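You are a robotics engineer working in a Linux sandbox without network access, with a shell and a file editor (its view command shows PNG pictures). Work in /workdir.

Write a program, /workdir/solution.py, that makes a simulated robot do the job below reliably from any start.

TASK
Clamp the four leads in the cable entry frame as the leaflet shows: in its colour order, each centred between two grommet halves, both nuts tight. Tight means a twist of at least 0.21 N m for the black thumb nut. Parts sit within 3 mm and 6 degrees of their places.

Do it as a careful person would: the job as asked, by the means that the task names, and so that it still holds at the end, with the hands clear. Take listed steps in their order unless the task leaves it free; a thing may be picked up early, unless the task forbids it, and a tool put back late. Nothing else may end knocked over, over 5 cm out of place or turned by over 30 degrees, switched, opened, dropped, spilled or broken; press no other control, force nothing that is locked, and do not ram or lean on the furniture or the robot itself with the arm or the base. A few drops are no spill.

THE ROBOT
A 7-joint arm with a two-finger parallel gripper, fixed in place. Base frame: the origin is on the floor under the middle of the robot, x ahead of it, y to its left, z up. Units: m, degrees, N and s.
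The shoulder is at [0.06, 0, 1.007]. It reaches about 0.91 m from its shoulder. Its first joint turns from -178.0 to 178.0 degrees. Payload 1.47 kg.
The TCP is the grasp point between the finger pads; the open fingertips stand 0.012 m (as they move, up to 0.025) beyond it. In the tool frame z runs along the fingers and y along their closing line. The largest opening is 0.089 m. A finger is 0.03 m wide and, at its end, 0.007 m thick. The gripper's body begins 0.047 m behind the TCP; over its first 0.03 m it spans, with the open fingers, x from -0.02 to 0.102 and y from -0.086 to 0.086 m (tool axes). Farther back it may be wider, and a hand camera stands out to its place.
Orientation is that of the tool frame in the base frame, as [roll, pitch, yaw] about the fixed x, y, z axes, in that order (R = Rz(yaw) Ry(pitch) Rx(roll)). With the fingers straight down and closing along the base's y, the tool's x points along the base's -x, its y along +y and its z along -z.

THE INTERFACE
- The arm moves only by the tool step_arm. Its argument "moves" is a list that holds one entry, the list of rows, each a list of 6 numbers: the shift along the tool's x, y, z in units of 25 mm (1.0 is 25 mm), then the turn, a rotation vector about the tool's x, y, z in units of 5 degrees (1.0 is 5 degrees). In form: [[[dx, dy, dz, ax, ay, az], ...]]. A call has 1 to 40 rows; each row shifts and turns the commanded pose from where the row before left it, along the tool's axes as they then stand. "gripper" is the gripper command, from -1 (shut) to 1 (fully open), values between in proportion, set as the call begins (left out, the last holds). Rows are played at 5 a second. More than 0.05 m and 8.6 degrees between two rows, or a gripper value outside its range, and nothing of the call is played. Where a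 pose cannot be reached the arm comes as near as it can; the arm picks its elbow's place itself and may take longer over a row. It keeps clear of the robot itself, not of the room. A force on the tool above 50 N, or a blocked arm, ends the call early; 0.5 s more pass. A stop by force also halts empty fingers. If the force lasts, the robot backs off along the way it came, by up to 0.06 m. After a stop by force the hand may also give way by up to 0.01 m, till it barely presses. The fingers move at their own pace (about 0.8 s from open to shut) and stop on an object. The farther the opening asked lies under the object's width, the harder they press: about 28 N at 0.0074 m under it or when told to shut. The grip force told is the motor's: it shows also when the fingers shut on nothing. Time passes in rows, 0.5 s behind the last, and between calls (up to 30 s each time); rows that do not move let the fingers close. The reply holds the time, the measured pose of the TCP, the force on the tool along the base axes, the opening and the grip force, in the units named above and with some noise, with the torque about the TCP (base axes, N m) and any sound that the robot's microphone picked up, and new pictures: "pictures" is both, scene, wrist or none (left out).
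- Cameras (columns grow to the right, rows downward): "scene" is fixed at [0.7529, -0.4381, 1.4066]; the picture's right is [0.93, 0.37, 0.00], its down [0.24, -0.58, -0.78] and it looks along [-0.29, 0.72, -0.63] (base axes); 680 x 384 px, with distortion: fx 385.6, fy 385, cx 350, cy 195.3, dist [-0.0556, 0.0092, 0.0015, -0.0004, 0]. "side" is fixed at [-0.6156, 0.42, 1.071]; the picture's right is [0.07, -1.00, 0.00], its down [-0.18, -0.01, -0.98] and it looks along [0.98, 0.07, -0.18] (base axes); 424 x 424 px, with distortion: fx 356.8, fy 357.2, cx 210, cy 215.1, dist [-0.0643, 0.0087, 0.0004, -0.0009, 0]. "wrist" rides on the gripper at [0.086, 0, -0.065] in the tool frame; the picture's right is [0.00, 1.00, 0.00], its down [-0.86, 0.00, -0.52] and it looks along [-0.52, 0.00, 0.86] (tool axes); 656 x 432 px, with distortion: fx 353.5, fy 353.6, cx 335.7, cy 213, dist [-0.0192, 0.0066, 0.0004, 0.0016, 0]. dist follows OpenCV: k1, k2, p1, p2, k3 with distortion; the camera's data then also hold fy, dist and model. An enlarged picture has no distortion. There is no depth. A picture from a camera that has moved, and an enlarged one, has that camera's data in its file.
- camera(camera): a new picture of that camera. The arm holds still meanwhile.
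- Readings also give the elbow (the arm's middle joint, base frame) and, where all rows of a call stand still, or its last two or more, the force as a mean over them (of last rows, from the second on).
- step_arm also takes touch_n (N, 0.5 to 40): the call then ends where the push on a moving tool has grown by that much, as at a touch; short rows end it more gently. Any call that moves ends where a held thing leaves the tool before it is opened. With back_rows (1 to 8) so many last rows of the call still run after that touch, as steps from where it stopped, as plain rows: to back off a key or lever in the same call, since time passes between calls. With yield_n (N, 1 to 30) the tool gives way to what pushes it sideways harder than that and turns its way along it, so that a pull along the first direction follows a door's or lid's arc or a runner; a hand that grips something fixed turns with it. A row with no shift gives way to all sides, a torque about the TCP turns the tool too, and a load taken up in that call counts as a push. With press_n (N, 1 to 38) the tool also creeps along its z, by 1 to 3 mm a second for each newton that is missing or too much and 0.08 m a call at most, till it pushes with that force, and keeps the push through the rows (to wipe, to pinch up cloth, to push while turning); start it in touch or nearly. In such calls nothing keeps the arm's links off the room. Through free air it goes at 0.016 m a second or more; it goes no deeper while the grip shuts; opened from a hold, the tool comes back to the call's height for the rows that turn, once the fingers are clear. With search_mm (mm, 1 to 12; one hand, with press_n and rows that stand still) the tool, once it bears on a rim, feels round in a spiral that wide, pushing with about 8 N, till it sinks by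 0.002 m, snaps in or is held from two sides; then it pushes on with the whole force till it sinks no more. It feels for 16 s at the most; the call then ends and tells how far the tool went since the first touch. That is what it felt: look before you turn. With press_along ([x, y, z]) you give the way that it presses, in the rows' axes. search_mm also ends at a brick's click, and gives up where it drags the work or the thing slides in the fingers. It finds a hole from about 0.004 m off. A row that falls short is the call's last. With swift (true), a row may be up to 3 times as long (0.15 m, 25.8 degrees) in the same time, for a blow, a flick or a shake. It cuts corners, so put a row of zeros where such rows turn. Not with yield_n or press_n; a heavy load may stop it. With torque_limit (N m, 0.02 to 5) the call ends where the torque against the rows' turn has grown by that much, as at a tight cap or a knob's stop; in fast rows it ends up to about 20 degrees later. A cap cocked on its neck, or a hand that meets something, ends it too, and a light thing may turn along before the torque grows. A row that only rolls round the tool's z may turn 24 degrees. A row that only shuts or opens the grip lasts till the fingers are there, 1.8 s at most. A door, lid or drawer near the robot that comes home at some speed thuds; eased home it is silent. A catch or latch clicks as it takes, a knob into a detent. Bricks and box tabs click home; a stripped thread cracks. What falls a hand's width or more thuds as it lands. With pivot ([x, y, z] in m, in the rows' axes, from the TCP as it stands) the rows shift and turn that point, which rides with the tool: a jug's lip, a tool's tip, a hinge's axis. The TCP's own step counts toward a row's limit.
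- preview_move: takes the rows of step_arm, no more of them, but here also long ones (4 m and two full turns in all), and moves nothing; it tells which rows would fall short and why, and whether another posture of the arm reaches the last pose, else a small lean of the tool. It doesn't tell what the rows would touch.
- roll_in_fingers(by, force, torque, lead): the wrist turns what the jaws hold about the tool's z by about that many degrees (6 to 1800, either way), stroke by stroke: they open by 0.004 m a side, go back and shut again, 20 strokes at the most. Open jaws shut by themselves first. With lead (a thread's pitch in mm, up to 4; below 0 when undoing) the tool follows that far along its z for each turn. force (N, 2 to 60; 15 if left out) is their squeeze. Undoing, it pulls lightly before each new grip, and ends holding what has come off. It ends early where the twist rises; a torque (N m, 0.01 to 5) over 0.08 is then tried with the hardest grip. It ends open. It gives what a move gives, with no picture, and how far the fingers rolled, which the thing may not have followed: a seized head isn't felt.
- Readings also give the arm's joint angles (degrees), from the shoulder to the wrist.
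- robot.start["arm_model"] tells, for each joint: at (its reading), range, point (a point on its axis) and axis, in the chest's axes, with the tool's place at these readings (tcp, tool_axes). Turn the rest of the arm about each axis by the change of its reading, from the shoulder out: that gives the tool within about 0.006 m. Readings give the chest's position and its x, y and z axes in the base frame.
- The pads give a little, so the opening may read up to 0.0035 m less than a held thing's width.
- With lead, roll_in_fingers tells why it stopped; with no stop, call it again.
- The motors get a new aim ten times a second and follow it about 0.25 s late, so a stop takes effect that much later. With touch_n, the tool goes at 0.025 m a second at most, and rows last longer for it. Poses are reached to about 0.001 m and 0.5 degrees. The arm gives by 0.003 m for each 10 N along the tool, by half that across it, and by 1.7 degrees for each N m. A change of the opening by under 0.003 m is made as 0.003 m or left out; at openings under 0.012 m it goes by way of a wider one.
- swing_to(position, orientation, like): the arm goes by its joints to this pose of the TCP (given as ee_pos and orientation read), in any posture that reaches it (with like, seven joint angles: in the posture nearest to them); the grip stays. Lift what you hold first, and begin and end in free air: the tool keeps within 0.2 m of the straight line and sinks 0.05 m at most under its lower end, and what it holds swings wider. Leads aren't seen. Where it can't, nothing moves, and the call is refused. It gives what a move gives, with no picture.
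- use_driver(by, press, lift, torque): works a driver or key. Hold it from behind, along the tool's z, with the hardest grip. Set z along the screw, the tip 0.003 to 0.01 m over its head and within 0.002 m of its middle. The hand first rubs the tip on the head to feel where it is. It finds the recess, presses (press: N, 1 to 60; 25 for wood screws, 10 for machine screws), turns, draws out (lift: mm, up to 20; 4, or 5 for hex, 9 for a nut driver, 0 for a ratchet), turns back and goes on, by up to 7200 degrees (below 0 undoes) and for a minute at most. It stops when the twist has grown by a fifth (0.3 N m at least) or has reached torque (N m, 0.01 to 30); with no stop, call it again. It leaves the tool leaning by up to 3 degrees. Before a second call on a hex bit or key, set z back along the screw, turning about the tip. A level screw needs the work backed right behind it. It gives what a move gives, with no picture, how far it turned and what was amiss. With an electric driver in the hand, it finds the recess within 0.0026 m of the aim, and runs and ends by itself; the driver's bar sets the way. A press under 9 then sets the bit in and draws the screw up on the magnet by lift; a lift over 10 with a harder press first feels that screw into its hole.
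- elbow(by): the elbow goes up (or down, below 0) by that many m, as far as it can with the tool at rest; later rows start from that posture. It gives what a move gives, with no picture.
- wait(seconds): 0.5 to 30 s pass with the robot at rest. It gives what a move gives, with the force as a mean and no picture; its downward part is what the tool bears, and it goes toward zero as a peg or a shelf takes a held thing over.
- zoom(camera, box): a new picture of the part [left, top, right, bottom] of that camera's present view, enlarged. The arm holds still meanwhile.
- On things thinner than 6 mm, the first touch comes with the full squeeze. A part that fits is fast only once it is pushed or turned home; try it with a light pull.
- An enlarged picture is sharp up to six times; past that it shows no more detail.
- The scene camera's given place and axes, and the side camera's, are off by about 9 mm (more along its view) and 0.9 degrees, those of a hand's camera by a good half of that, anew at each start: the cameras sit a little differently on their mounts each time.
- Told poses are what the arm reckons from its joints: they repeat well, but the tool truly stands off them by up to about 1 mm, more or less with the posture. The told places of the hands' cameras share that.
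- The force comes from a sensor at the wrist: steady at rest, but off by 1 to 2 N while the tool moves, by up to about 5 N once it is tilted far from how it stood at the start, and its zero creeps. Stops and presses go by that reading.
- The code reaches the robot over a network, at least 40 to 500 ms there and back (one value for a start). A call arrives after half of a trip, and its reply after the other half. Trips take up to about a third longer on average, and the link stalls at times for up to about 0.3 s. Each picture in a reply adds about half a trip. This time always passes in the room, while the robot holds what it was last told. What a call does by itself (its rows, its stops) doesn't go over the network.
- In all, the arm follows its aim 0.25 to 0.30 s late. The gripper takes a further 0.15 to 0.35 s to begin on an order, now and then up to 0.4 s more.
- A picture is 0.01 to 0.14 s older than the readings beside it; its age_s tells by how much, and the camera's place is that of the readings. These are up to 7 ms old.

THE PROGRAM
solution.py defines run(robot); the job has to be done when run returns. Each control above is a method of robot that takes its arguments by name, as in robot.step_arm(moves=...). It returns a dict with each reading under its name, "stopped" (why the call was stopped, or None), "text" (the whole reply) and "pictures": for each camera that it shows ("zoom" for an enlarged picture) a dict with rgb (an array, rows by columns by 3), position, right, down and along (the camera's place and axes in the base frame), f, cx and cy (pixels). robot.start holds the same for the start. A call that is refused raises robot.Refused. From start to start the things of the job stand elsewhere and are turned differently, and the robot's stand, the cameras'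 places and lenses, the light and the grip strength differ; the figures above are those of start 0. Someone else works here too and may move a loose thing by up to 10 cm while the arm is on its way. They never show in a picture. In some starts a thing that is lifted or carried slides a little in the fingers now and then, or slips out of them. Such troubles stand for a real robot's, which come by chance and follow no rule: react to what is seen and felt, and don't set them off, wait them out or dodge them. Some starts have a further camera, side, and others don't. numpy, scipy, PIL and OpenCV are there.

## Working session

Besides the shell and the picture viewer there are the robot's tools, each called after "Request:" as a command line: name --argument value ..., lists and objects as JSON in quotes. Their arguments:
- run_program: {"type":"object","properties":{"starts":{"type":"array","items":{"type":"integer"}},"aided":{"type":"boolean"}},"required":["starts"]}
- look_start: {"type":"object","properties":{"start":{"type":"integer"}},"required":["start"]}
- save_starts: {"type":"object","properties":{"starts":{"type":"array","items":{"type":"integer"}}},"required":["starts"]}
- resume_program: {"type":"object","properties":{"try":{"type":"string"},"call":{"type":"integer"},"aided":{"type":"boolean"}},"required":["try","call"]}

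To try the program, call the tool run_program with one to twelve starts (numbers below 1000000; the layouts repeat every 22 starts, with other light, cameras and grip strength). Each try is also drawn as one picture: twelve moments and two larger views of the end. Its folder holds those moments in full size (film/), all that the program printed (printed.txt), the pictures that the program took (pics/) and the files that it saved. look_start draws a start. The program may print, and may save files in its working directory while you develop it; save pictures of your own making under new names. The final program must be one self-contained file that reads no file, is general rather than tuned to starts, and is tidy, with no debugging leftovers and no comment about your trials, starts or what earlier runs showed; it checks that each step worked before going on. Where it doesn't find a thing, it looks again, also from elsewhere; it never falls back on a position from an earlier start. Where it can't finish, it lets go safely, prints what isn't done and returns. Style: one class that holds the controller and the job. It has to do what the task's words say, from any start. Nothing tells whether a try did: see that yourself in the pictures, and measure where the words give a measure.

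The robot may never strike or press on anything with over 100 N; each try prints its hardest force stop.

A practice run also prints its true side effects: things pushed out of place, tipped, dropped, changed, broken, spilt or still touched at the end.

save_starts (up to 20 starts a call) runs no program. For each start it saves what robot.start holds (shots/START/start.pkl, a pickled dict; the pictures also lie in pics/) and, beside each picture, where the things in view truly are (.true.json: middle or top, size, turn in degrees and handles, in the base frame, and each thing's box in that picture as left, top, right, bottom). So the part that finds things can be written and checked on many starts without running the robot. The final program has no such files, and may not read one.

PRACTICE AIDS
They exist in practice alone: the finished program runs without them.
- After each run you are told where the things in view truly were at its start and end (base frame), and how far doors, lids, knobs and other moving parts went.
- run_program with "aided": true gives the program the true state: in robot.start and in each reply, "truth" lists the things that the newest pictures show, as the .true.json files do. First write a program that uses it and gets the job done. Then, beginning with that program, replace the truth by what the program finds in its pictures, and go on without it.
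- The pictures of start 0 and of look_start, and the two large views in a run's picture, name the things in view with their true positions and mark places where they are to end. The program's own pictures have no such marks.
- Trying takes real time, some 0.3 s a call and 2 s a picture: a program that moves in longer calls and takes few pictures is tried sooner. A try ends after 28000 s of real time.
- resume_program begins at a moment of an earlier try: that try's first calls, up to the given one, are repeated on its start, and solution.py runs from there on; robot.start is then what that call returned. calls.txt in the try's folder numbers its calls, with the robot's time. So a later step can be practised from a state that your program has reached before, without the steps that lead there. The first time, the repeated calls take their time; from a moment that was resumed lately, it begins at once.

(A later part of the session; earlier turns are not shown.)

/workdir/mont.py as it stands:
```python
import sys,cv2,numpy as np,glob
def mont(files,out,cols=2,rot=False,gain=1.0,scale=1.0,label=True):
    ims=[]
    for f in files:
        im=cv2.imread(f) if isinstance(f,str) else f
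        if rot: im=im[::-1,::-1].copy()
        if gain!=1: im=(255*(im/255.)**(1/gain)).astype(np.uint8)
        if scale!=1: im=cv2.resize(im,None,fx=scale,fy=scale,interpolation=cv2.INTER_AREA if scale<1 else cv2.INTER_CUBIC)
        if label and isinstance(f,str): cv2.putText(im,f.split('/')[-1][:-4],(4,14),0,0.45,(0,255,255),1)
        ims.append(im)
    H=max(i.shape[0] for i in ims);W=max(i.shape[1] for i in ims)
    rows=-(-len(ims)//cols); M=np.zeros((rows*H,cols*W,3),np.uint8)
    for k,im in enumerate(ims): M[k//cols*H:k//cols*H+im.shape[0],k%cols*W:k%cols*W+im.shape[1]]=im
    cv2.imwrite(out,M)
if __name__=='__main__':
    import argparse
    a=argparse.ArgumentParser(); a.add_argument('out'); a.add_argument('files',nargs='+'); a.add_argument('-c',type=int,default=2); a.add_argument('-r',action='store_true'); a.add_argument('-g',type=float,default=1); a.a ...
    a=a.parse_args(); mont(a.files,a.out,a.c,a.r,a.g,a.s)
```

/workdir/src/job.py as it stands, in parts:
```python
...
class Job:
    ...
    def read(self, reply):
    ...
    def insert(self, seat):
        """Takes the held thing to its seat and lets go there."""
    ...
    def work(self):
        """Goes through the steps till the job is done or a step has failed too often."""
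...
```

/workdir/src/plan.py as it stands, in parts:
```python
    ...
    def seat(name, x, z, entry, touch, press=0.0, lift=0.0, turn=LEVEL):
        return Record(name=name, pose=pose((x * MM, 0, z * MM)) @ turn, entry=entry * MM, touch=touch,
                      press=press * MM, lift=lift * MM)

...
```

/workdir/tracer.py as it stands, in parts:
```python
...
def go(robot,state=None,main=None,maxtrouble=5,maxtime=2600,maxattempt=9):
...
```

```bash
cd /workdir && cat src/geo.py
```

```text
import contextlib
import functools
import itertools
from types import SimpleNamespace as Record

import cv2
import numpy as np
from scipy.spatial import ConvexHull
from scipy.spatial.transform import Rotation

MM = 0.001
X, Y, Z = np.eye(3)
GRAIN = 4.0             # the least contrast that counts as an edge


# ---------------------------------------------------------------- poses

def unit(v):
    return v / np.maximum(np.linalg.norm(v, axis=-1, keepdims=True), 1e-12)


def spin(axis, degrees):
    return Rotation.from_rotvec(np.radians(degrees) * unit(np.asarray(axis, float))).as_matrix()


def pose(at=(0, 0, 0), axes=np.eye(3)):
    T = np.eye(4)
    T[:3, :3], T[:3, 3] = axes, at
    return T


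def turned(axis, degrees):
    return pose(axes=spin(axis, degrees))


def lifted(T, by):
    return pose(by * Z) @ T


def inverse(T):
    return pose(-T[:3, :3].T @ T[:3, 3], T[:3, :3].T)


def carry(T, points):
    return np.asarray(points) @ T[:3, :3].T + T[:3, 3]


def nudged(T, d):
    """T shifted by d[:3] and turned by d[3:] (radians) about its origin, along the outer axes."""
    return pose(T[:3, 3] + d[:3], Rotation.from_rotvec(d[3:]).as_matrix() @ T[:3, :3])


def offset(A, B):
    """The nudge that takes pose A to pose B."""
    return np.r_[B[:3, 3] - A[:3, 3], Rotation.from_matrix(B[:3, :3] @ A[:3, :3].T).as_rotvec()]


def apart(A, B):
    """Distance (m) and angle (degrees) between two poses."""
    d = offset(A, B)
    return np.linalg.norm(d[:3]), np.degrees(np.linalg.norm(d[3:]))


def angle(a, b):
    return np.degrees(np.arccos(np.clip(unit(a) @ unit(b), -1, 1)))


def heading(v):
    return np.degrees(np.arctan2(v[1], v[0]))


# ---------------------------------------------------------------- shapes

def solid(corners, smooth=0.0):
    """A convex body from its corners (mm). Edges flatter than `smooth` degrees show only in outline.

    An edge is a row of its two ends, the normals of its two faces and whether it is smooth."""
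    corners = np.asarray(corners, float) * MM
    hull = ConvexHull(corners)
    planes = hull.equations
    edges = []
    for i, others in enumerate(hull.neighbors):
        for k, j in enumerate(others):
            bend = planes[i, :3] @ planes[j, :3]
            if j > i and bend < 0.99999:
                a, b = corners[np.delete(hull.simplices[i], k)]
                edges.append(np.r_[a, b, planes[i, :3], planes[j, :3], bend > np.cos(np.radians(smooth))])
    _, first = np.unique(np.round(planes, 6), axis=0, return_index=True)
    middle = (corners.min(0) + corners.max(0)) / 2
    return Record(corners=corners, planes=planes[first], edges=np.array(edges), middle=middle,
                  radius=np.linalg.norm(corners - middle, axis=1).max())


def block(low, high, bevel=0.0):
    """A box between two corners (mm), with bevelled edges."""
    middle, half = np.add(low, high) / 2, np.abs(np.subtract(high, low)) / 2
    signs = np.array(list(itertools.product((-1, 1), repeat=3)))
    return solid([middle + s * (half - bevel * (1 - keep)) for s in signs for keep in np.eye(3)])


def plate(low, high, radius):
    """A box between two corners (mm), with the edges along y rounded."""
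    middle, half = np.add(low, high) / 2, np.abs(np.subtract(high, low)) / 2
    signs = np.array(list(itertools.product((-1, 1), repeat=3)))
    return solid([middle + s * (half - radius * np.array([1 - np.cos(a), 0, 1 - np.sin(a)]))
                  for s in signs for a in np.linspace(0, np.pi / 2, 5)], smooth=25)


def lathe(profile, at=(0, 0, 0), axes=np.eye(3), sides=36):
    """A convex body of revolution about z from (radius, z) pairs (mm)."""
    rings = np.vstack([circle(r, (0, 0, z), sides) for r, z in profile])
    return solid(rings @ np.transpose(axes) + at, smooth=360 / sides + 8)


def circle(radius, at, sides=36):
    a = np.linspace(0, 2 * np.pi, sides, endpoint=False)
    return np.c_[radius * np.cos(a), radius * np.sin(a), np.zeros(sides)] + at


def drawn(points, face, closed=True):
    """The edges of a line (mm) that lies on a face with the given normal."""
    a = np.asarray(points, float) * MM
    edges = np.c_[a, np.roll(a, -1, axis=0), np.tile(face, (len(a), 2)), np.zeros(len(a))]
    return edges if closed else edges[:-1]


def distance(points, solids):
    """How far the points lie outside the nearest of the solids; below zero inside."""
    out = np.full(len(points), np.inf)
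    for s in solids:
        out = np.minimum(out, (points @ s.planes[:, :3].T + s.planes[:, 3]).max(1))
    return out


def pieces(edges, length):
    """The edges cut into short pieces: each piece's edge and two ends."""
    counts = np.ceil(np.linalg.norm(edges[:, 3:6] - edges[:, 0:3], axis=1) / length + 1e-6).astype(int)
    index = np.repeat(np.arange(len(edges)), counts)
    step = (edges[index, 3:6] - edges[index, 0:3]) / counts[index, None]
    first = edges[index, 0:3] + step * (np.arange(len(index)) - (np.cumsum(counts) - counts)[index])[:, None]
    return index, first, first + step


def shape(solids, lines=(), cut=None, grain=2.5 * MM):
    """A body made of solids and drawn lines, without the edges that are buried or that `cut` takes away."""
    edges = list(lines)
    for s in solids:
        index, a, b = pieces(s.edges, 0.6 * MM)
        keep = distance((a + b) / 2, [o for o in solids if o is not s]) > 0.02 * MM
        if cut:
            keep &= ~cut((a + b) / 2 / MM)
        joined = keep[1:] & keep[:-1] & (index[1:] == index[:-1])
        begins, ends = keep & ~np.r_[False, joined], keep & ~np.r_[joined, False]
        edges.append(np.c_[a[begins], b[ends], s.edges[index[begins], 6:]])
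    corners = np.vstack([s.corners for s in solids])
    points = np.vstack([corners] + [pieces(s.edges, grain)[1] for s in solids])
    _, first = np.unique(np.round(points / grain * 1.5), axis=0, return_index=True)
    return Record(solids=solids, edges=np.vstack(edges), corners=corners, points=points[first], riders=[],
                  low=corners.min(0), high=corners.max(0), radius=np.linalg.norm(corners, axis=1).max())


def squeezed(form, axis, ratio):
    """The shape, shortened a little along one of its own axes."""
    k = 1 + (ratio - 1) * np.abs(axis)
    solids = [solid(s.corners * k / MM) for s in form.solids]
    return Record(**{**vars(form), "solids": solids, "edges": form.edges * np.r_[k, k, np.ones(7)]})


def riders(form, T):
    """The bodies that sit on a shape and move with it."""
    return [(other, T @ U) for other, U in form.riders]


def depths(eye, sights, bodies, margin=0.0):
    """How far from the eye each line of sight first meets one of the bodies, given as (shape, pose)."""
    out = np.full(len(sights), np.inf)
    for form, T in bodies:
        e, ways = carry(inverse(T), eye), sights @ T[:3, :3]
        for s in form.solids:
            to_middle = s.middle - e
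            near = np.flatnonzero(to_middle @ to_middle - (ways @ to_middle) ** 2 < (s.radius + MM) ** 2)
            if len(near):
                rate = ways[near] @ s.planes[:, :3].T + 1e-12
                t = (margin - s.planes[:, :3] @ e - s.planes[:, 3]) / rate
                enter, leave = np.where(rate < 0, t, 0).max(1), np.where(rate > 0, t, np.inf).min(1)
                out[near] = np.minimum(out[near], np.where(enter < leave, enter, np.inf))
    return out


def hidden(points, eye, bodies, margin):
    return depths(eye, unit(points - eye), bodies, margin) < np.linalg.norm(points - eye, axis=1)


def lowest(bodies):
    return min(carry(T, form.corners)[:, 2].min() for form, T in bodies)


def clearance(form, T, bodies, enough=20 * MM):
    """The least distance, up to `enough`, between a shape and the bodies; below zero where they overlap."""
    least = enough
    for other, U in bodies:
        if np.linalg.norm(T[:3, 3] - U[:3, 3]) < form.radius + other.radius + enough:
            for a, b, between in ((form, other, inverse(U) @ T), (other, form, inverse(T) @ U)):
                p = carry(between, a.points)
                p = p[np.all((p > b.low - enough) & (p < b.high + enough), axis=1)]
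                if len(p):
                    least = min(least, distance(p, b.solids).min())
    return least


# ---------------------------------------------------------------- pictures

def project(view, points):
    p = carry(inverse(view.pose), points)
    return view.f * p[..., :2] / np.maximum(p[..., 2:], 1e-3) + view.centre


def rays(view, pixels):
    p = (np.asarray(pixels, float) - view.centre) / view.f
    return np.concatenate([p, np.ones_like(p[..., :1])], -1) @ view.pose[:3, :3].T


def inside(view, pixels, border=0):
    size = np.array(view.image.shape[1::-1])
    return np.all((pixels >= border) & (pixels <= size - 1 - border), axis=-1)


def sample(image, pixels):
    p = np.asarray(pixels, np.float32)
    flat = p.reshape(len(p), -1, 2)
    values = cv2.remap(image, flat, None, cv2.INTER_LINEAR, borderMode=cv2.BORDER_REPLICATE)
    return values.reshape(p.shape[:-1] + image.shape[2:])


def edge_points(view, form, T, covers=(), spacing=5.0):
    """Points on the edges of a shape that the view should show, with the edges' normals in the picture."""
    eye = carry(inverse(T), view.pose[:3, 3])
    e = form.edges
    sight = eye - (e[:, 0:3] + e[:, 3:6]) / 2
    first, second = np.sum(sight * e[:, 6:9], 1) > 0, np.sum(sight * e[:, 9:12], 1) > 0
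    index = np.flatnonzero((first != second) | first & (e[:, 12] == 0))
    a, b = project(view, carry(T, e[index, 0:3])), project(view, carry(T, e[index, 3:6]))
    length = np.minimum(np.linalg.norm(b - a, axis=1), 3000)
    ends = np.cumsum(length)
    stations = np.arange(spacing / 2, length.sum() - 1e-6, spacing)
    k = np.searchsorted(ends, stations)
    part = 1 - (ends[k] - stations) / length[k]
    index = index[k]
    world = carry(T, e[index, 0:3] + part[:, None] * (e[index, 3:6] - e[index, 0:3]))
    pixel = project(view, world)
    keep = inside(view, pixel, 4)
    keep[keep] = ~hidden(world[keep], view.pose[:3, 3], [(form, T)], -0.1 * MM)
    keep[keep] = ~hidden(world[keep], view.pose[:3, 3], [*covers, *view.covers, *riders(form, T)], 0.4 * MM)
    normal = unit(b - a)[k] @ [[0, 1], [-1, 0]]
    return Record(world=world[keep], pixel=pixel[keep], normal=normal[keep])


def edge_peaks(view, marks, reach):
    """Sub-pixel places and weights of the contrast peaks that lie across each edge point."""
    across = marks.pixel[:, None] + np.arange(-reach - 2, reach + 3)[None, :, None] * marks.normal[:, None]
    along = marks.normal[:, None] @ [[0, 1], [-1, 0]]
    strips = sum(sample(view.image, across + t * along) for t in (-2, -1, 0, 1, 2)) / 5
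    contrast = np.linalg.norm(strips[:, 2:] - strips[:, :-2], axis=2)
    left, mid, right = contrast[:, :-2], contrast[:, 1:-1], contrast[:, 2:]
    peak = (mid > left) & (mid >= right) & (mid > GRAIN)
    peak &= mid > 0.35 * cv2.dilate(contrast, np.ones((1, 7), np.uint8))[:, 1:-1]
    shift = 0.5 * (left - right) / np.minimum(left - 2 * mid + right, -1e-6)
    return np.arange(-reach, reach + 1) + np.clip(shift, -0.5, 0.5), peak * mid / (mid + 3 * GRAIN)


def match(view, marks, blur):
    """A soft choice among the peaks near each edge point: how far it lies off, and how sure it is."""
    if not len(marks.pixel):
        return np.zeros(0), np.zeros(0)
    place, weight = edge_peaks(view, marks, int(2.5 * blur) + 1)
    weight = weight * np.exp(-0.5 * (place / blur) ** 2)
    total = weight.sum(1)
    return (weight * place).sum(1) / np.maximum(total, 1e-9), total / (total + 0.25)


def pixel_rates(view, marks, origin):
    """How far edge points move along their normals for a nudge of their body about the origin."""
    p = carry(inverse(view.pose), marks.world)
    g = np.c_[marks.normal, -np.sum(marks.normal * p[:, :2], 1) / p[:, 2]] * view.f / p[:, 2:]
    g = g @ view.pose[:3, :3].T
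    return np.c_[g, np.cross(marks.world - origin, g)]
```

```bash
cd /workdir && cat src/vision.py
```

```text
# ---------------------------------------------------------------- seeing

# Each tint's log ratios of red and of blue to green and its log brightness, all against the bench's,
# then their spreads.
TINTS = {
    "bench": (0.0, 0.0, -0.1, 0.035, 0.07, 0.45),
    "grey": (-0.09, 0.2, -0.3, 0.04, 0.06, 0.5),
    "paper": (-0.02, 0.17, 0.15, 0.04, 0.06, 0.3),
    "slate": (-0.22, 0.38, -0.6, 0.07, 0.09, 0.5),
    "blue": (-0.8, 1.0, -0.9, 0.3, 0.3, 0.5),
    "black": (-0.02, 0.15, -1.8, 0.12, 0.18, 0.35),
    "brass": (0.22, -0.85, -0.6, 0.1, 0.3, 0.45),
    "yellow": (0.15, -1.2, -0.2, 0.1, 0.3, 0.45),
    "orange": (0.75, -0.6, -0.3, 0.2, 0.3, 0.45),
    "green": (-1.2, -0.55, -0.8, 0.4, 0.25, 0.5),
}


def make_view(picture, position, mount, gap):
    """A picture of the wrist camera, taken with the TCP at this position."""
    axes = Rotation.from_matrix(np.column_stack([picture[k] for k in ("right", "down", "along")])).as_matrix()
    tool = pose(position, axes @ CAMERA[:3, :3].T)
    rgb = np.asarray(picture["rgb"], np.float32)
    return Record(rgb=rgb, image=cv2.GaussianBlur(16 * np.sqrt(rgb + 4), (0, 0), 0.7), tool=tool, pose=tool @ mount,
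                  f=picture["f"], centre=np.array([picture["cx"], picture["cy"]]) - 0.5, gap=gap,
                  covers=[(jaws(gap), tool)])


def hue_and_light(rgb):
    logs = np.log(cv2.GaussianBlur(rgb, (0, 0), 0.7) + 6)
    return logs[..., ::2] - logs[..., 1:2], logs.mean(2)


def bench_hue(pictures):
    """The commonest pale warm hue."""
    hues = np.vstack([hue[light > 4] for hue, light in (hue_and_light(rgb[::3, ::3]) for rgb in pictures)])
    counts, red, blue = np.histogram2d(*hues.T, bins=60, range=((-0.1, 0.3), (-0.6, -0.08)))
    i, j = np.unravel_index(cv2.GaussianBlur(counts, (0, 0), 2).argmax(), counts.shape)
    return np.array([red[i:i + 2].mean(), blue[j:j + 2].mean()], np.float32)


def add_tints(view, bench):
    """Gives the view, for each tint, a map of how likely each pixel is to have it."""
    hue, light = hue_and_light(view.rgb)
    hue = hue - bench
    plain = np.linalg.norm(hue, axis=2) < 0.07
    plain &= light > np.percentile(light, 90) - 0.8
    light = light - (np.median(light[plain]) if plain.mean() > 0.02 else np.percentile(light, 90))
    features = np.dstack([hue, light])
    odds = {name: (1 + np.sum(((features - np.float32(t[:3])) / np.float32(t[3:])) ** 2, 2) / 6) ** -4.5
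            / float(np.prod(t[3:])) ** 0.5 for name, t in TINTS.items()}
    total = sum(odds.values()) + 0.002
    view.tints = {name: odds[name] / total for name in odds}
    view.tints["grey"] = view.tints["paper"] = view.tints["white"] = view.tints["grey"] + view.tints["paper"]
    view.tints["brass"] = view.tints["yellow"] = view.tints["brass"] + view.tints["yellow"]
    return view


def silhouette(view, bodies, grow=0):
    """The pixels that the bodies take up, and those within `grow` pixels of them."""
    mask = np.zeros(view.image.shape[:2], np.uint8)
    for form, T in bodies:
        for s in form.solids:
            pixels = np.clip(project(view, carry(T, s.corners)), -4000, 4000)
            hull = cv2.convexHull(np.round(8 * pixels).astype(np.int32))
            cv2.fillConvexPoly(mask, hull, 1, shift=3)
            if grow:
                cv2.polylines(mask, [hull], True, 1, 2 * int(grow), shift=3)
    return mask > 0


def scale(view, T):
    """Pixels for each mm at the place of T."""
    return view.f * MM / np.linalg.norm(T[:3, 3] - view.pose[:3, 3])


def fit(views, form, T, spread, blurs, covers=(), axes=np.eye(3), slack=0.5 * MM):
    """The pose near T at which the shape's edges lie best on those in the views.

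    `spread` tells how far off T may be (mm and degrees, along `axes`). `blurs` (mm) narrow the choice of
    edges round by round. Each of several views may stand off its told place a little."""
    basis = np.kron(np.eye(2), axes)
    prior = basis @ np.diag(np.r_[np.multiply(spread[:3], MM), np.radians(spread[3:])] ** -2.0) @ basis.T
    firmness = (slack if len(views) > 1 else 1e-6) ** -2
    shifts, guess = np.zeros((len(views), 3)), T
    for blur in blurs:
        H, g, terms = prior.copy(), prior @ offset(T, guess), []
        for view, shift in zip(views, shifts):
            U = pose(shift) @ T
            pixels = max(blur * scale(view, T), 1.0)
            marks = edge_points(view, form, U, covers, max(3.0, min(pixels, 8.0)))
            gap, sure = match(view, marks, pixels)
            J = pixel_rates(view, marks, U[:3, 3])
            weighted = J.T * sure / (1 + pixels ** 2 / 2)
            A, b = weighted @ J, weighted @ gap * 1.3
            K, c = np.linalg.inv(A[:3, :3] + firmness * np.eye(3)), b[:3] - firmness * shift
            H += A - A[:, :3] @ K @ A[:3]
            g += b - A[:, :3] @ K @ c
            terms.append((K, c, A[:3]))
        step = np.linalg.solve(H, g)
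        for shift, (K, c, A) in zip(shifts, terms):
            shift += K @ (c - A @ step)
        T = nudged(T, step)
    return T


def support(views, form, T, covers=(), blur=0.4):
    """The share of the shape's edges that the views bear out: of all, and of those that face the worst way."""
    sure, rates = [], []
    for view in views:
        marks = edge_points(view, form, T, covers, 3.0)
        sure.append(match(view, marks, max(blur * scale(view, T), 1.0))[1])
        rates.append(unit(pixel_rates(view, marks, T[:3, 3])[:, :3])[:, :2])
    sure, rates = np.concatenate(sure), np.vstack(rates)
    worst = np.linalg.eigvals(np.linalg.solve(rates.T @ rates + 3 * np.eye(2), rates.T * sure @ rates)).real.min()
    return sure.sum() / (len(sure) + 5), worst


def fill(views, form, T, tint, covers=()):
    """How much of what shows of the shape has the tint, less how much of the strip around it has."""
    totals = np.zeros((2, 2))
    for view in views:
        others, eye = [*covers, *view.covers, *riders(form, T)], view.pose[:3, 3]
        within = np.argwhere(silhouette(view, [(form, T)]))
        stride = 1 + len(within) // 400
        sights = unit(rays(view, within[::stride, ::-1]))
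        shown = within[::stride][depths(eye, sights, [(form, T)]) < depths(eye, sights, others, 0.3 * MM)]
        strip = silhouette(view, [(form, T)], 2 + 3 * scale(view, T)) & ~silhouette(view, [(form, T), *others], 1)
        totals += [(stride * view.tints[tint][tuple(shown.T)].sum(), stride * len(shown)),
                   (view.tints[tint][strip].sum(), strip.sum())]
    share = totals[:, 0] / (totals[:, 1] + 10)
    return share[0] - 0.7 * share[1]


def plan_view(views, tints, low, size, cell, z, covers):
    """Maps of the tints on the level z, from the corner `low` on, without what the bodies cover."""
    level = np.array([[cell, 0, low[0]], [0, cell, low[1]], [0, 0, z]])
    sums = np.zeros((size[1], size[0], len(tints) + 1), np.float32)
    for view in views:
        K = np.array([[view.f, 0, view.centre[0]], [0, view.f, view.centre[1]], [0, 0, 1]])
        to_picture = K @ view.pose[:3, :3].T @ (level - np.outer(view.pose[:3, 3], Z))
        rows, columns = np.indices(view.image.shape[:2], np.float32)
        steep = np.maximum(-unit(rays(view, np.dstack([columns, rows])[::8, ::8]))[..., 2], 0) ** 8
        weight = cv2.resize(steep.astype(np.float32), view.image.shape[1::-1]) * ~silhouette(view, view.covers, 2)
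        free = ~silhouette(view, covers, 1)
        layers = np.dstack([view.tints[t] * weight * free for t in tints] + [weight * (0.02 + 0.98 * free)])
        sums += cv2.warpPerspective(layers.astype(np.float32), to_picture, size,
                                    flags=cv2.INTER_LINEAR | cv2.WARP_INVERSE_MAP)
    return {t: sums[..., i] / (sums[..., -1] + 1e-4) for i, t in enumerate(tints)}


def sightings(views, sort, z, area, covers, most, faintest):
    """The poses on the level z, within the area's outline, at which the marks of a kind show best."""
    marks, headings, cell = sort.marks, sort.headings, sort.cell
    margin = max(np.linalg.norm(points, axis=1).max() for _, _, points in marks) * MM + 2 * cell
    low, (n, m) = area.min(0) - margin, ((np.ptp(area, axis=0) + 2 * margin) / cell + 2).astype(int).tolist()
    maps = plan_view(views, list({tint: 0 for tint, _, _ in marks}), low, (n, m), cell, z, covers)
    within = cv2.fillConvexPoly(np.zeros((m, n), np.uint8), np.int32((area - low) / cell), 1)
    rows, columns = np.nonzero(within * cv2.dilate(maps[marks[0][0]], np.ones((5, 5), np.uint8)) > 0.4)
    places, index = low + cell * np.c_[columns, rows], rows * n + columns
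    scores = np.zeros((len(index), len(headings)), np.float32)
    for k, yaw in enumerate(headings):
        for tint, weight, points in marks:
            steps = np.round(points @ spin(Z, yaw)[:2, :2].T * MM / cell).astype(int) @ [1, n]
            scores[:, k] += weight * maps[tint].ravel()[index[:, None] + steps].mean(1)
    found, best = [], scores.max(1, initial=0)
    while len(found) < most and best.max(initial=0) > faintest:
        i = best.argmax()
        found.append((best[i], pose((*places[i], z), spin(Z, headings[scores[i].argmax()]))))
        best[np.linalg.norm(places - places[i], axis=1) < max(18 * MM, margin / 3)] = 0
    return found


def patch(x, y, step=6.0):
    """Points that fill the box between these pairs of bounds."""
    return np.array(list(itertools.product(*(np.linspace(*b, 2 + int((b[1] - b[0]) / step)) for b in (x, y)))))


def border(x, y, step=8.0):
    points = patch((-x, x), (-y, y), step)
    return points[(np.abs(points) > [x - 0.1, y - 0.1]).any(1)]


def ring(radius):
    return circle(radius, (0, 0, 0), 14)[:, :2]


def calibrate(views):
    """The camera's true place on the hand, from pictures of the open fingers, and how well they bear it out."""
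    form = finger_shape(views[0].gap)
    fixed = [Record(**{**vars(view), "pose": CAMERA, "covers": []}) for view in views]
    results = []
    for guess in itertools.product((0,), (-6, 0, 6), (-12, 0, 12)):
        T = pose(CAMERA[:3, :3] @ guess * MM)
        for spread, blurs in (((8, 8, 8, 0.01, 0.01, 0.01), (5, 5, 4, 3, 2, 1.5)),
                              ((2, 2, 2, 1, 1, 1), (1, 1, 0.7, 0.5, 0.4, 0.3, 0.2, 0.2, 0.1, 0.1, 0.1))):
            T = fit(fixed, form, T, spread, blurs, slack=1e-6)
        results.append((inverse(T) @ CAMERA, support(fixed, form, T, blur=0.15)[0]))
    return max(results, key=lambda result: result[1])


# ---------------------------------------------------------------- finding things

PARTS = ("half", "lead", "bar", "washer", "nut")
LEAD_COLOURS = ("orange", "yellow", "green", "white")
HIGH_LEVELS = np.array([24, 36, 48, 60, 72]) * MM
LEVEL, OVER, ACROSS = np.eye(4), turned(X, 180), turned(Z, 90)


def kind(name, forms, tint, count, marks, headings, cell, levels, rests, spread, tumbles=()):
    """How to know a kind of thing.

    Its `marks` are sought at these headings, on a map with cells of this size, at these levels (mm) above the
    bench. `rests` are the ways it mostly lies, against the pattern's pose, and `tumbles` the ways it may be turned
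    after a fall."""
    return Record(name=name, role=name.split()[-1], forms=forms, tint=tint, count=count,
                  marks=[(tint, *m) if len(m) == 2 else m for m in marks], headings=headings, cell=cell * MM,
                  levels=np.multiply(levels, MM), rests=rests, spread=spread, tumbles=tumbles)


def catalogue():
    def lowered(mm, T=LEVEL):
        return pose((0, 0, -mm * MM)) @ T

    def all_round(axis, tilts, step, end=360):
        return [turned(Z, yaw) @ turned(axis, tilt) for tilt in tilts for yaw in range(0, end, step)]

    both_ways = [LEVEL, turned(Z, 180)]
    flat, loose = (6, 6, 0.3, 0.05, 0.05, 4), (6, 6, 8, 10, 10, 10)
    kinds = [
        kind("leaflet", [leaflet_shape()], "paper", 1,
             [(1, patch((-200, 200), (4, 40), 20)), (-1, patch((-200, 200), (-14, -8), 20)),
              (-0.5, np.array([(-226, 2), (226, 2), (-235, 8), (235, 8)]))],
             range(0, 360, 3), 6, [3], [pose((x * MM, y * MM, 0)) for x in (-12, 0, 12) for y in (-8, 0, 8)],
             (15, 15, 0.3, 0.2, 0.05, 4)),
        kind("frame", [frame_shape()], "grey", 1,
             [(1, patch((-118, 118), (-32, 32), 16)), (-0.7, border(134, 48, 16)),
              ("yellow", 0.5, patch((-90, -54), (-30, -26), 12))], range(0, 360, 4), 4, [9], [lowered(9)], flat),
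        kind("tray", [tray_shape()], "slate", 1, [(1, patch((-118, 118), (-56, 56), 16)), (-0.7, border(133, 70, 16))],
             range(0, 180, 4), 4, [5], [lowered(5, T) for T in both_ways], flat),
        kind("rack", [rack_shape()], "slate", 1, [(1.4, patch((-95, 95), (-33, 33), 10)), (-0.7, border(108, 47, 12))],
             range(0, 180, 4), 4, [10], [lowered(10)], flat),
        kind("bar", [bar_shape()], "grey", 1, [(1, patch((-106, 106), (-9, 9), 9)), (-0.8, border(121, 23, 12))],
             range(0, 180, 3), 3, [14], [LEVEL], loose,
             [turned(Y, pitch) @ turned(X, roll) for pitch in (0, 14, -14) for roll in (0, 45, 90, -45)]),
        kind("washer", [washer_shape()], "brass", 2, [(1, ring(7)), (-1, ring(16))], [0], 1.5, [10], [LEVEL],
             (5, 5, 6, 15, 15, 1), [LEVEL, *all_round(X, (30, 65), 45)]),
        kind("nut", [nut_shape()], "black", 2, [(1, np.vstack([ring(7), ring(12)])), (-1, ring(22))], [0], 2, [13],
             [LEVEL], (5, 5, 6, 12, 12, 1), [LEVEL, OVER, *all_round(X, (25, 60, 90, 120, 155), 45)]),
    ]
    for colour, groove in (("blue", 8.2), ("black", 5.6)):
        kinds.append(kind(colour + " half", [half_shape(groove)], colour, 4,
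                          [(1, patch((-17, 17), (-14, 14))), (-0.8, border(28, 24))], range(0, 180, 10), 2, [9],
                          [LEVEL, OVER, ACROSS, ACROSS @ OVER], (5, 5, 4, 6, 6, 12),
                          all_round(X, (0, 30, -30, 90), 30, 180) + all_round(Y, (30, -30, 90), 30, 180)))
    forms = [lead_shape(7.5), lead_shape(5)]
    boots = np.vstack([patch((50 * s, 66 * s)[::s], (-3, 3)) for s in SIDES])
    for colour in LEAD_COLOURS:
        kinds.append(kind(colour + " lead", forms, colour, 1,
                          [(0.7, patch((-38, 38), (-2, 2))), ("black", 0.5, boots), (-0.6, patch((-30, 30), (-15, 15), 31))],
                          range(0, 180, 4), 2, [11, 24], [ACROSS], loose,
                          [turned(X, tilt) for tilt in (0, 15, -15, 30, -30, 50, -50)]))
    return {sort.name: sort for sort in kinds}


def body(thing):
    return thing.form, thing.T


def seeing(views, form, T, most=4):
    """The views that show the shape best."""
    points = carry(T, form.points[::max(1, len(form.points) // 40)])
    worth = []
    for view in views:
        eye = view.pose[:3, 3]
        seen = inside(view, project(view, points), 3) & ~hidden(points, eye, view.covers, 0)
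        worth.append(seen.mean() ** 2 * scale(view, T) * max(unit(eye - T[:3, 3])[2], 0) if seen.mean() > 0.2 else 0)
    return [views[i] for i in np.argsort(worth)[::-1][:most] if worth[i] > 0.15 * max(worth)]


def grade(views, sort, form, T, covers):
    """How well the views bear out a thing at this pose: above 1 it is surely there."""
    tinted = Record(solids=form.solids[:1], riders=[]) if sort.role == "lead" else form
    return support(views, form, T, covers)[0] + fill(views, tinted, T, sort.tint, covers)


def nearby(bodies, form, T, margin=40 * MM):
    return [(f, U) for f, U in bodies if np.linalg.norm(U[:3, 3] - T[:3, 3]) < f.radius + form.radius + margin]


def shows_groove(views, T):
    """Whether the upper face of a grommet half is shaded by its groove rather than plain."""
    x, y = np.meshgrid(np.arange(-13, 14), np.arange(-12, 13, 2), indexing="ij")
    points = carry(T, np.dstack([x, y, np.full(x.shape, 9 * np.sign(T[2, 2]))]) * MM)
    ripples = []
    for view in views:
        pixels = project(view, points)
        if inside(view, pixels).all() and not hidden(points.reshape(-1, 3), view.pose[:3, 3], view.covers, 0).any():
            shade = np.median(sample(view.image, pixels).mean(2), axis=1)
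            ripples.append(np.std(shade - np.polyval(np.polyfit(x[:, 0], shade, 1), x[:, 0])))
    return np.median(ripples) > 2.5 if ripples else T[2, 2] > 0


def upright(role, T):
    """The same pose of a symmetric thing, described with its z as far up as its symmetry allows."""
    if role == "lead":
        return T @ turned(Y, np.degrees(np.arctan2(T[2, 0], T[2, 2])))
    if role in ("bar", "washer") and T[2, 2] < 0:
        T = T @ OVER
    if role in ("washer", "nut"):
        return T @ turned(Z, heading(T[2, :2]))
    return T


def best_fit(views, sort, guesses, covers):
    """The thing of this kind that fits the views best, from guesses (shape, pose)."""
    views, covers = seeing(views, *guesses[0]), nearby(covers, *guesses[0])
    grades = [0]
    size = np.clip(guesses[0][0].radius / (60 * MM), 1, 2)
    for blurs, spare, keep in ((size * np.array([3, 3, 2, 1.5, 1]), guesses[:1], 4),
                               ((1.5, 1, 0.7, 0.5, 0.4, 0.3, 0.3, 0.2), [], 1)):
        if views:
            guesses = spare + [(form, fit(views, form, T, sort.spread, blurs, covers)) for form, T in guesses]
            grades = [grade(views, sort, form, T, covers) for form, T in guesses]
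            guesses = [guesses[i] for i in np.argsort(grades)[::-1][:keep]]
    form, T = guesses[0]
    if sort.role == "half" and views:
        other = fit(views, form, T @ OVER, sort.spread, (0.5, 0.3, 0.2), covers)
        if abs(T[2, 2]) > 0.8:
            T = T if shows_groove(views, T) == (T[2, 2] > 0) else other
        else:
            T = max((T, other), key=lambda U: support(views, form, U, covers)[0])
    return Record(kind=sort, name=sort.name, role=sort.role, form=form, T=upright(sort.role, T), grade=max(grades), seat=None)


def tumbled_fit(views, seen, covers, bench):
    """The thing that fits the views best among all the ways it may have come to lie where it was seen."""
    for _ in range(3):
        place = pose(seen.T[:3, 3], spin(Z, heading(seen.T[:3, 0])))
        guesses = [(seen.form, lifted(T, max(0, bench - lowest([(seen.form, T)]))))
                   for T in (seen.T, *(place @ tumble for tumble in seen.kind.tumbles))]
        seen, before = best_fit(views, seen.kind, guesses, covers), seen
        if seen.grade < before.grade + 0.05:
            break
    return seen


def covering(things, name):
    """The bodies that may hide a thing of this name; the tray and the rack only lie under others."""
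    return [body(t) for t in things if t.role not in ("tray", "rack") or name in ("tray", "rack")]


def sure(thing):
    """Whether a sighting can be trusted; what carries other things shows less of itself."""
    return thing.grade > (0.9 if thing.role in ("tray", "rack") or thing.form.riders else 1.15)


def candidates(views, sort, things, bench, area, anyhow):
    """The best fits of a kind to the places where its marks show."""
    covers, wanted = covering(things, sort.name), missing(things, sort)
    tumbled = anyhow and sort.role in PARTS
    masks = [body(t) for t in things if t.kind.tint == sort.tint or t.role == "lead"] if anyhow else covers
    most, faintest = (wanted + 6, 0.1) if tumbled else (wanted + 3, 0.25)
    seen = [s for z in (*sort.levels, *(HIGH_LEVELS if tumbled else ()))
            for s in sightings(views, sort, bench + z, area, masks, most, faintest)]
    places = []
    for strength, T in sorted(seen, key=lambda s: -s[0]):
        if strength > 0.55 * max(s for s, _ in seen) and sum(np.hypot(*(T - U)[:2, 3]) < 25 * MM for U in places) < 2:
            places.append(T)
    fits = [best_fit(views, sort, [(form, T @ rest) for form in sort.forms for rest in sort.rests], covers)
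            for T in places[:most]]
    if tumbled:
        return [tumbled_fit(views, t, covers, bench) for t in sorted(fits, key=lambda t: -t.grade)[:wanted + 2]]
    return fits


def search(views, kinds, things, bench, area, anyhow=False):
    """The missing things of these kinds that the views show within the area's outline.

    With `anyhow` they may also have tumbled, or lie on top of others."""
    found = [t for sort in kinds if missing(things, sort) for t in candidates(views, sort, things, bench, area, anyhow)]
    new = []
    for thing in sorted(filter(sure, found), key=lambda t: -t.grade):
        if missing(things + new, thing.kind) and not any(same_place(thing, other) for other in things + new):
            new.append(thing)
    return new


def missing(things, sort):
    return sort.count - sum(t.kind is sort for t in things)


def same_place(thing, other):
    """Whether two sightings cannot both be true."""
    if "tray" in (thing.role, other.role) or "rack" in (thing.role, other.role):
        return False
    return np.linalg.norm(thing.T[:3, 3] - other.T[:3, 3]) < 8 * MM or clearance(*body(thing), [body(other)]) < -4 * MM


def fixed_view(picture):
    """A picture of a camera in the room, good for rough places only."""
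    rgb = np.asarray(picture["rgb"], np.float32)
    return Record(rgb=rgb, image=rgb, f=picture["f"], centre=np.array([picture["cx"], picture["cy"]]),
                  pose=pose(picture["position"], np.column_stack([picture[k] for k in ("right", "down", "along")])))


def bench_heading(views, shoulder, level):
    """The direction from the shoulder to the pale warm top that the views show on about this level."""
    places = patch((-0.85, 0.85), (-0.85, 0.85), 0.02)
    places = places[np.linalg.norm(places, axis=1) < 0.85]
    top = np.zeros(len(places), bool)
    for view in views:
        pixels = project(view, np.c_[places + shoulder[:2], np.full(len(places), level)])
        red, green, blue = sample(view.rgb, pixels).T
        top |= inside(view, pixels) & (red > 70) & (abs(green / 0.91 - red) < 0.12 * red) & (abs(blue - 0.68 * red) < 0.19 * red)
    return heading(places[top].sum(0))


def bench_level(views, middle, levels):
    """The one of the levels on which the views agree best about where the bench is bare."""
    places = patch((-0.6, 0.6), (-0.6, 0.6), 0.008) + middle[:2]
    layers = [np.dstack([view.tints["bench"], ~silhouette(view, view.covers, 3)]) for view in views]

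    def discord(z):
        pixels = [project(view, np.c_[places, np.full(len(places), z)]) for view in views]
        bare, seen = np.array([sample(layer, p) * inside(view, p)[:, None]
                               for view, layer, p in zip(views, layers, pixels)]).T
        mean = np.sum(seen * bare, 1, keepdims=True) / (seen.sum(1, keepdims=True) + 1e-6)
        return np.average((bare - mean) ** 2, weights=seen)

    return min(levels, key=discord)


def bench_outline(views, level, middle):
    """The corners of the bench's top."""
    low, cell = middle[:2] - 0.8, 0.008
    bare = plan_view(views, ["bench"], low, (200, 200), cell, level, [])["bench"] > 0.5
    bare = cv2.morphologyEx(bare.astype(np.uint8), cv2.MORPH_OPEN, np.ones((3, 3), np.uint8))
    contours = cv2.findContours(bare, cv2.RETR_EXTERNAL, cv2.CHAIN_APPROX_SIMPLE)[0]
    return np.float32(low + cell * cv2.convexHull(max(contours, key=cv2.contourArea))[:, 0])


def colour_order(view, leaflet):
    """The leads' colours in the leaflet's view from above, from the end with the label on; None if unclear."""
    def share(tint, points):
        points = np.c_[points, np.zeros(len(points))] * MM
        return sample(view.tints[tint], project(view, carry(leaflet @ turned(X, LEAFLET_LEAN), points))[None]).mean()

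    readings = []
    for middle, way in itertools.product(patch((130, 140), (42, 52), 1.0), SIDES):
        label = share("yellow", middle + way * np.array([(-36, -11), (-34, -11), (-23, -11), (-21, -11)]))
        lanes = [{colour: share(colour, middle + way * np.array([(0.4 * x, y) for y in (10, 12, 14)]))
                  for colour in LEAD_COLOURS} for x in SLOTS]
        order = max(itertools.permutations(LEAD_COLOURS), key=lambda o: sum(lane[c] for lane, c in zip(lanes, o)))
        readings.append((min(label, *(lane[colour] for lane, colour in zip(lanes, order))), order))
    clarity, order = max(readings)
    return order if clarity > 0.5 else None
```

```bash
cd /workdir && cat hooks.py dw.py lg ed.py
```

```text
from dw import *
def add(st,dw):
    say,ov,wrap=st.say,st.ov,st.wrap
    def desc(j,t): return '%s r%.0f a%.0f z%.1f t%.0f'%(t.name,100*np.linalg.norm(t.T[:2,3]-[.06,0]),heading(t.T[:3,3]-[.06,0,0]),(t.T[2,3]-j.bench)/MM,angle(t.T[:3,2],Z))
    def miss(j): return [n for n,k in j.kinds.items() if missing(j.things,k)]
    def a_zoom(j,v,b,box): st.view=v; st.meta[st.calls]=dict(tool=v.tool,gap=v.gap,held=j.held and (j.held.thing.name,j.held.pose),things=[(t.name,t.kind.forms.index(t.form) if len(t.kind.forms)>1 and t.form.high[0]>1 else int(t.role=='lead' and t.form.high[0]<.009),t.T,bool(t.seat)) for t in j.things])
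    st.meta={}; wrap('zoom',after=a_zoom)
    def a_prep(j,r,b,*a): say('!bench',round(j.bench,4),'facing',round(j.facing),'missing',miss(j),'weak',[(t.name,round(float(t.grade),2)) for t in j.things if t.grade<1.25 and t.role not in('rack','tray')]); st.save()
    wrap('prepare',after=a_prep)
    def a_take(j,r,b,*a,**k):
        new=[t for t in j.things if not any(t is u for u in b)]
        if j.steps and len(new)<4: say('!found',[desc(j,t)+' g%.2f'%t.grade for t in new],'missing',miss(j))
    wrap('take_in',lambda j,*a,**k:list(j.things),a_take)
    wrap('seat',after=lambda j,r,b,t,s:s and (say('SEAT',j.steps.index(s) if 0 else [x is s for x in j.steps].index(True),t.name,d6(lined_up(t.role,t.on_frame,s.pose),t.on_frame)),st.save()))
    def b_refit(j,views,t,*a):
        s=best_fit(views,t.kind,[body(t)],covering(j.lying(but=t),t.name)); return t.T,s.grade
    def a_refit(j,r,b,views,t,*a):
        say(('!'*int(b[1]<1.25 and t.role not in('rack','tray'))+'refit' if r else '!'*int(b[1]>0)+'refit failed'),len(views),desc(j,t),'g%.2f'%b[1],'d',d6(b[0],lined_up(t.role,b[0],t.T)))
        cv2.imwrite(f'ov/{st.calls:04d}_refit_{t.role}.jpg',np.hstack([overlay(v,[body(t)],covering(j.lying(but=t),t.name),gain=1.6) for v in views[:2]]))
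    wrap('refit',b_refit,a_refit)
    def a_plan(j,w,b,t,*a,**k):
        say(('' if not w or w.cost<45 else '!')+'plan %s %.1fs'%(t.name,time.time()-b),w and 'lean %.0f/%.0f extra %.0f cost %.0f pinch %d at %s'%(angle((t.T@w.hold.pose)[:3,2],-Z),angle((w.target@w.hold.pose)[:3,2],-Z),(w.opening-w.hold.width)/MM,w.cost,w.hold.pinch,(carry(w.hold.pose,[0,0,fingertip(w.hold.width)])/MM).round(1)))
    wrap('plan',lambda *a,**k:time.time(),a_plan)
    def a_pick(j,r,b,t,w):
        say('picked d',d6(b,t.T),'gap %.1f'%(j.gap/MM)); ov('pick',st.view,[body(t)])
    wrap('pick',lambda j,t,w:t.T,a_pick)
    def a_load(j,r,b,v):
        s=support([v],*j.load(v.tool)[0],blur=.2); say(('!' if np.mean(s)<.42 or apart(b,j.held.pose)[0]>2*MM else '')+'load',j.held.thing.role,d6(b,j.held.pose),'s%.2f w%.2f'%s,'gap %.1f'%(j.gap/MM))
    wrap('see_load',lambda j,v:j.held.pose,a_load)
    def a_frame(j,r,b,vs,c):
        F=j.the('frame'); s=support(vs,*body(F),c); say(('!' if apart(b,F.T)[0]>2.5*MM or s[1]<.42 else '')+'frame d',d6(b,F.T,b[:3,:3]),'z %.2f'%((F.T[2,3]-j.bench)/MM),'s%.2f w%.2f'%s)
        if j.held: ov('frame',vs[0],[body(F)]+list(c),[])
    wrap('see_frame',lambda j,*a:j.the('frame').T,a_frame)
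    def a_ff(j,r,b,vs): say('!'*int(apart(b,j.the('frame').T)[0]>2*MM)+'find_frame d',d6(b,j.the('frame').T,b[:3,:3]))
    wrap('find_frame',lambda j,*a:j.the('frame').T,a_ff)
    def wrench(j):
        R=j.the('frame').T[:3,:3]; o,b=st.last,st.before; F=np.subtract(o['contact_force'],b['contact_force']); M=np.subtract(o['torque'],b['torque'])
        M=M+np.cross(j.tool[:3,3]-(j.tool@j.held.pose)[:3,3],F); return 'F',(F@R).round(1),'M',(M@R*1000).round()
    def a_glide(j,r,b,*a,**k):
        if r and j.held: say('   at',(carry(inverse(j.the('frame').T),(j.tool@j.held.pose)[:3,3])/MM).round(1),*wrench(j))
    wrap('glide',None,a_glide)
    def b_grip(j,g):
        if 0: say('   before grip z %.2f'%((j.tool[2,3]+fingertip(j.gap)*j.tool[2,2]-j.bench)/MM),'F',st.last['contact_force'])
    def a_grip(j,r,b,g):
        if .017<g<.0204 and not g==.02: say('   after grip z %.2f'%((j.tool[2,3]+fingertip(j.gap)*j.tool[2,2]-j.bench)/MM),'F',st.last['contact_force'],'gap %.1f'%(j.gap/MM),st.last['gripper_force'])
    wrap('grip',b_grip,a_grip)
    def b_rel(j): say('release at',(carry(inverse(j.the('frame').T),(j.tool@j.held.pose)[:3,3])/MM).round(1),*wrench(j))
    wrap('release',b_rel)
    for n in ('survey','look_around','recover','put_away','lay_ready','tighten','perch','drag','review'): wrap(n,lambda j,*a,n=n,**k:say(('' if n in('tighten','review') else '!')+n,*[x for x in a if isinstance(x,int)]))
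    def a_step(j,r,b,path,rests=0,**k):
        if 'press_along' in k: say('   press z %.1f'%((lowest([(jaws(j.gap),j.tool)])-j.bench)/MM),st.last['contact_force'],'moved',(offset(b,j.tool)[:3]/MM).round(1))
    wrap('step',lambda j,*a,**k:j.tool,a_step)
    def b_adv(j,a):
        import tracer
        if st.t>st.maxtime or a>st.maxattempt: raise tracer.Abort()
    wrap('advance',b_adv)
    for n in ('insert','read_leaflet','travel','move','fill_seat','inspect'): wrap(n)
import sys,json,glob,os,pickle,time
for _f in ('geo','kin','models','hand','vision','plan','job'):
    if os.path.exists(f'/workdir/src/{_f}.py'): exec(compile(open(f'/workdir/src/{_f}.py').read(),f'/workdir/src/{_f}.py','exec'))
np.set_printoptions(precision=4,suppress=True,linewidth=170)
sys.path.insert(0,'/workdir')
from mont import mont
def overlay(v,bodies,covers=(),s=1,gain=1.4,spacing=4):
    im=(255*(v.rgb[...,::-1]/255.)**(1/gain)).astype(np.uint8); im=cv2.resize(im,None,fx=s,fy=s,interpolation=cv2.INTER_CUBIC)
    for form,T in bodies:
        for p in edge_points(v,form,T,covers,spacing).pixel:
            x,y=np.round((p+0.5)*s-0.5).astype(int); im[y,x:x+2]=(0,0,255)
    return im
def loadpic(f):
    c=json.load(open(f.replace('.png','.json'))); c['rgb']=cv2.imread(f)[...,::-1].copy(); return c
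def asview(c,mount=None,gap=0.0888):
    A=np.c_[c['right'],c['down'],c['along']]
    return make_view(c,np.array(c['position'])-A@CAMERA[:3,:3].T@CAMERA[:3,3],CAMERA if mount is None else mount,gap)
def survey(s):
    cs=[loadpic(f) for f in sorted(glob.glob(glob.glob(f'runs/01[45]_start{s}')[0]+'/pics/*zoom.png'))]
    f=f'tmp/mount{s}.npy'
    if not os.path.exists(f):
        M,q=calibrate([asview(c) for c in cs[:10:2]]); np.save(f,M); print(s,'mount',(offset(CAMERA,M)*[1e3,1e3,1e3,57.3,57.3,57.3]).round(2),round(q,2))
    vs=[asview(c,np.load(f)) for c in cs]; h=bench_hue([v.rgb for v in vs])
    return [add_tints(v,h) for v in vs]
HEAD={s:(0 if s in (3,7,8,11,14,17,18,19) else 45) for s in range(22)}
def things_of(s):
    return [Record(name=n,role=catalogue()[n].role,form=catalogue()[n].forms[i],T=T) for n,i,T in pickle.load(open(f'/workdir/tmp/things{s}.pk','rb'))]
def crop(v,t,half=None,s=4,gain=1.8,draw=True):
    c=project(v,t.T[:3,3]).round().astype(int); h=half or int(t.form.radius/MM*scale(v,t.T)*1.25+6)
    im=np.pad(overlay(v,[body(t)] if draw else [],s=s,gain=gain,spacing=2),((h*s,h*s),(h*s,h*s),(0,0)))
    c=np.clip(c,0,[655,431]); return im[c[1]*s:(c[1]+2*h)*s,c[0]*s:(c[0]+2*h)*s].copy()
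def topview(s,res=0.0016):
    vs=survey(s); a,b=np.meshgrid(np.arange(0.65,-0.65,-res),np.arange(1.0,0.25,-res)); P=np.stack([b,a,0*a+0.75],-1)@spin(Z,HEAD[s]).T
    best=np.full(a.shape,1e9); out=np.zeros(a.shape+(3,),np.uint8)
    for v in vs:
        u=project(v,P); d=np.linalg.norm(u-[335,190],axis=-1); ok=inside(v,u)&~((u[...,1]>270)&(np.abs(u[...,0]-335)>60))&(d<best)
        out[ok]=sample(v.rgb,u)[ok]; best[ok]=d[ok]
    r=np.hypot(P[...,0]-.06,P[...,1]); out[np.abs(r-0.725)<res/2]=(255,0,0)
    return out[...,::-1].copy()
def replay(run,state):
    """a Job without a robot, and a function that gives the view of a zoom call"""
    D=glob.glob(f'/workdir/runs/{run}*')[0]+'/'; j=Job.__new__(Job); vars(j).update(pickle.load(open(D+f'state_{state}.pk','rb')))
    meta=pickle.load(open(D+'meta.pk','rb')); fs=sorted(glob.glob(D+'pics/*zoom.png'),key=lambda f:int(f.split('/')[-1].split('_')[0])); cs=sorted(meta); fs=fs[-len(cs):]
    def at(c):
        m=meta[c]; v=add_tints(make_view(loadpic(fs[cs.index(c)]),m['tool'][:3,3],j.mount,m['gap']),j.hue); v.held=m['held']; return v
    return j,at,cs
def d6(A,B,R=np.eye(3)):
    d=offset(A,B); return ' '.join('%.2f'%x for x in np.r_[R.T@d[:3]/MM,np.degrees(R.T@d[3:])])
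#!/bin/bash
for d in /workdir/runs/$1*; do echo "== $(basename $d)"; grep -E '!|SEAT' $d/log.txt | grep -v -E 'TROUBLE.*slipped|SOUND|left the tool|!recover|!lay_ready|!look_around' | sed -E 's/ t[0-9]+ !?/ /' | cut -c1-${2:-120}; [ -f $d/exc.txt ] && tail -8 $d/exc.txt; done
"""dev: small edit helpers"""
class F:
    def __init__(s,n): s.p=f'/workdir/src/{n}.py' if '.' not in n else '/workdir/'+n; s.s=open(s.p).read()
    def sub(s,a,b):
        assert s.s.count(a)==1,(a,s.s.count(a)); s.s=s.s.replace(a,b); open(s.p,'w').write(s.s); return s
    def rep(s,a,b,new):
        i=s.s.index(a); k=s.s.index(b,i+1) if b else len(s.s); s.s=s.s[:i]+new+s.s[k:]; open(s.p,'w').write(s.s); return s
```

```bash
cd /workdir && cp -r src tmp/src_v3 && cat > build.py <<'EOF'
"""dev: joins src/*.py into one file and checks it"""
import ast,re,sys
DOC='''"""Clamps four leads in a cable entry frame as its leaflet shows.

The hand camera finds every thing by its colours and by fitting a model of its edges. The parts go in one by one:
lower grommet halves, leads, upper halves, bar, washers and nuts. Each is seen in the hand against the frame before
it goes in and counts only once it is seen at its seat. Last, the nuts are rolled down till they are tight.
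"""
'''
s=DOC+''.join(open(f'/workdir/src/{n}.py').read() for n in ('geo','kin','models','hand','vision','plan','job'))+'\n\ndef run(robot):\n    Job(robot).work()\n'
out=sys.argv[1] if len(sys.argv)>1 else '/workdir/tmp/built.py'
open(out,'w').write(s); t=ast.parse(s)
names=[n.name for n in ast.walk(t) if isinstance(n,ast.FunctionDef)]+[x.id for n in t.body if isinstance(n,ast.Assign) for g in n.targets for x in ast.walk(g) if isinstance(x,ast.Name)]
print('lines',s.count('\n'),'unused',[n for n in names if len(re.findall(r'\b'+n+r'\b',s))<2 and n not in('run','__init__')])
print('long',[(i+1,len(l)) for i,l in enumerate(s.split('\n')) if len(l)>120])
EOF
python3 build.py
cat > solution.py <<'EOF'
import sys; sys.path.insert(0,'/workdir')
import tracer
def run(robot):
    tracer.go(robot,maxtrouble=8,maxtime=3000,maxattempt=9)
EOF
```

```text
lines 1879 unused []
long [(458, 122), (733, 125), (806, 126), (888, 129), (1571, 121), (1642, 123), (1657, 122), (1684, 121), (1694, 122), (1763, 127), (1871, 126)]
```

Request:
run_program --starts '[22]'

```text
start 22: the program ran to its end; ended at 1896 s after 991 calls; force stops 0; side effects: none; picture: runs/038_start22/film.png
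truly, at the start (base frame, m): 
truly, at the end (base frame, m): cable entry frame middle [0.486, 0.47, 0.782], turned 77.0 degrees; orange sample lead middle [0.469, 0.4, 0.777], turned -104.0 degrees; blue grommet half middle [0.491, 0.493, 0.769], turned -103.0 degrees; blue grommet half middle [0.491, 0.493, 0.787], turned 77.0 degrees; yellow sample lead middle [0.48, 0.447, 0.777], turned -103.0 degrees; black grommet half middle [0.48, 0.447, 0.769], turned -103.0 degrees; black grommet half middle [0.502, 0.54, 0.787], turned 76.0 degrees; green sample lead middle [0.492, 0.493, 0.777], turned 77.0 degrees; blue grommet half middle [0.469, 0.4, 0.769], turned -104.0 degrees; blue grommet half middle [0.469, 0.401, 0.787], turned 76.0 degrees; white sample lead middle [0.501, 0.541, 0.777], turned -104.0 degrees; black grommet half middle [0.502, 0.541, 0.769], turned -104.0 degrees; black grommet half middle [0.48, 0.447, 0.787], turned 77.0 degrees; clamp bar middle [0.487, 0.471, 0.802], turned 77.0 degrees; brass washer middle [0.462, 0.373, 0.81], turned 110.0 degrees; black thumb nut middle [0.462, 0.372, 0.818], turned 46.0 degrees
ABORT
fitted 17 tight 2 calls 991 t 1896.2 real 2700 cpu 255 troubles 8
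```

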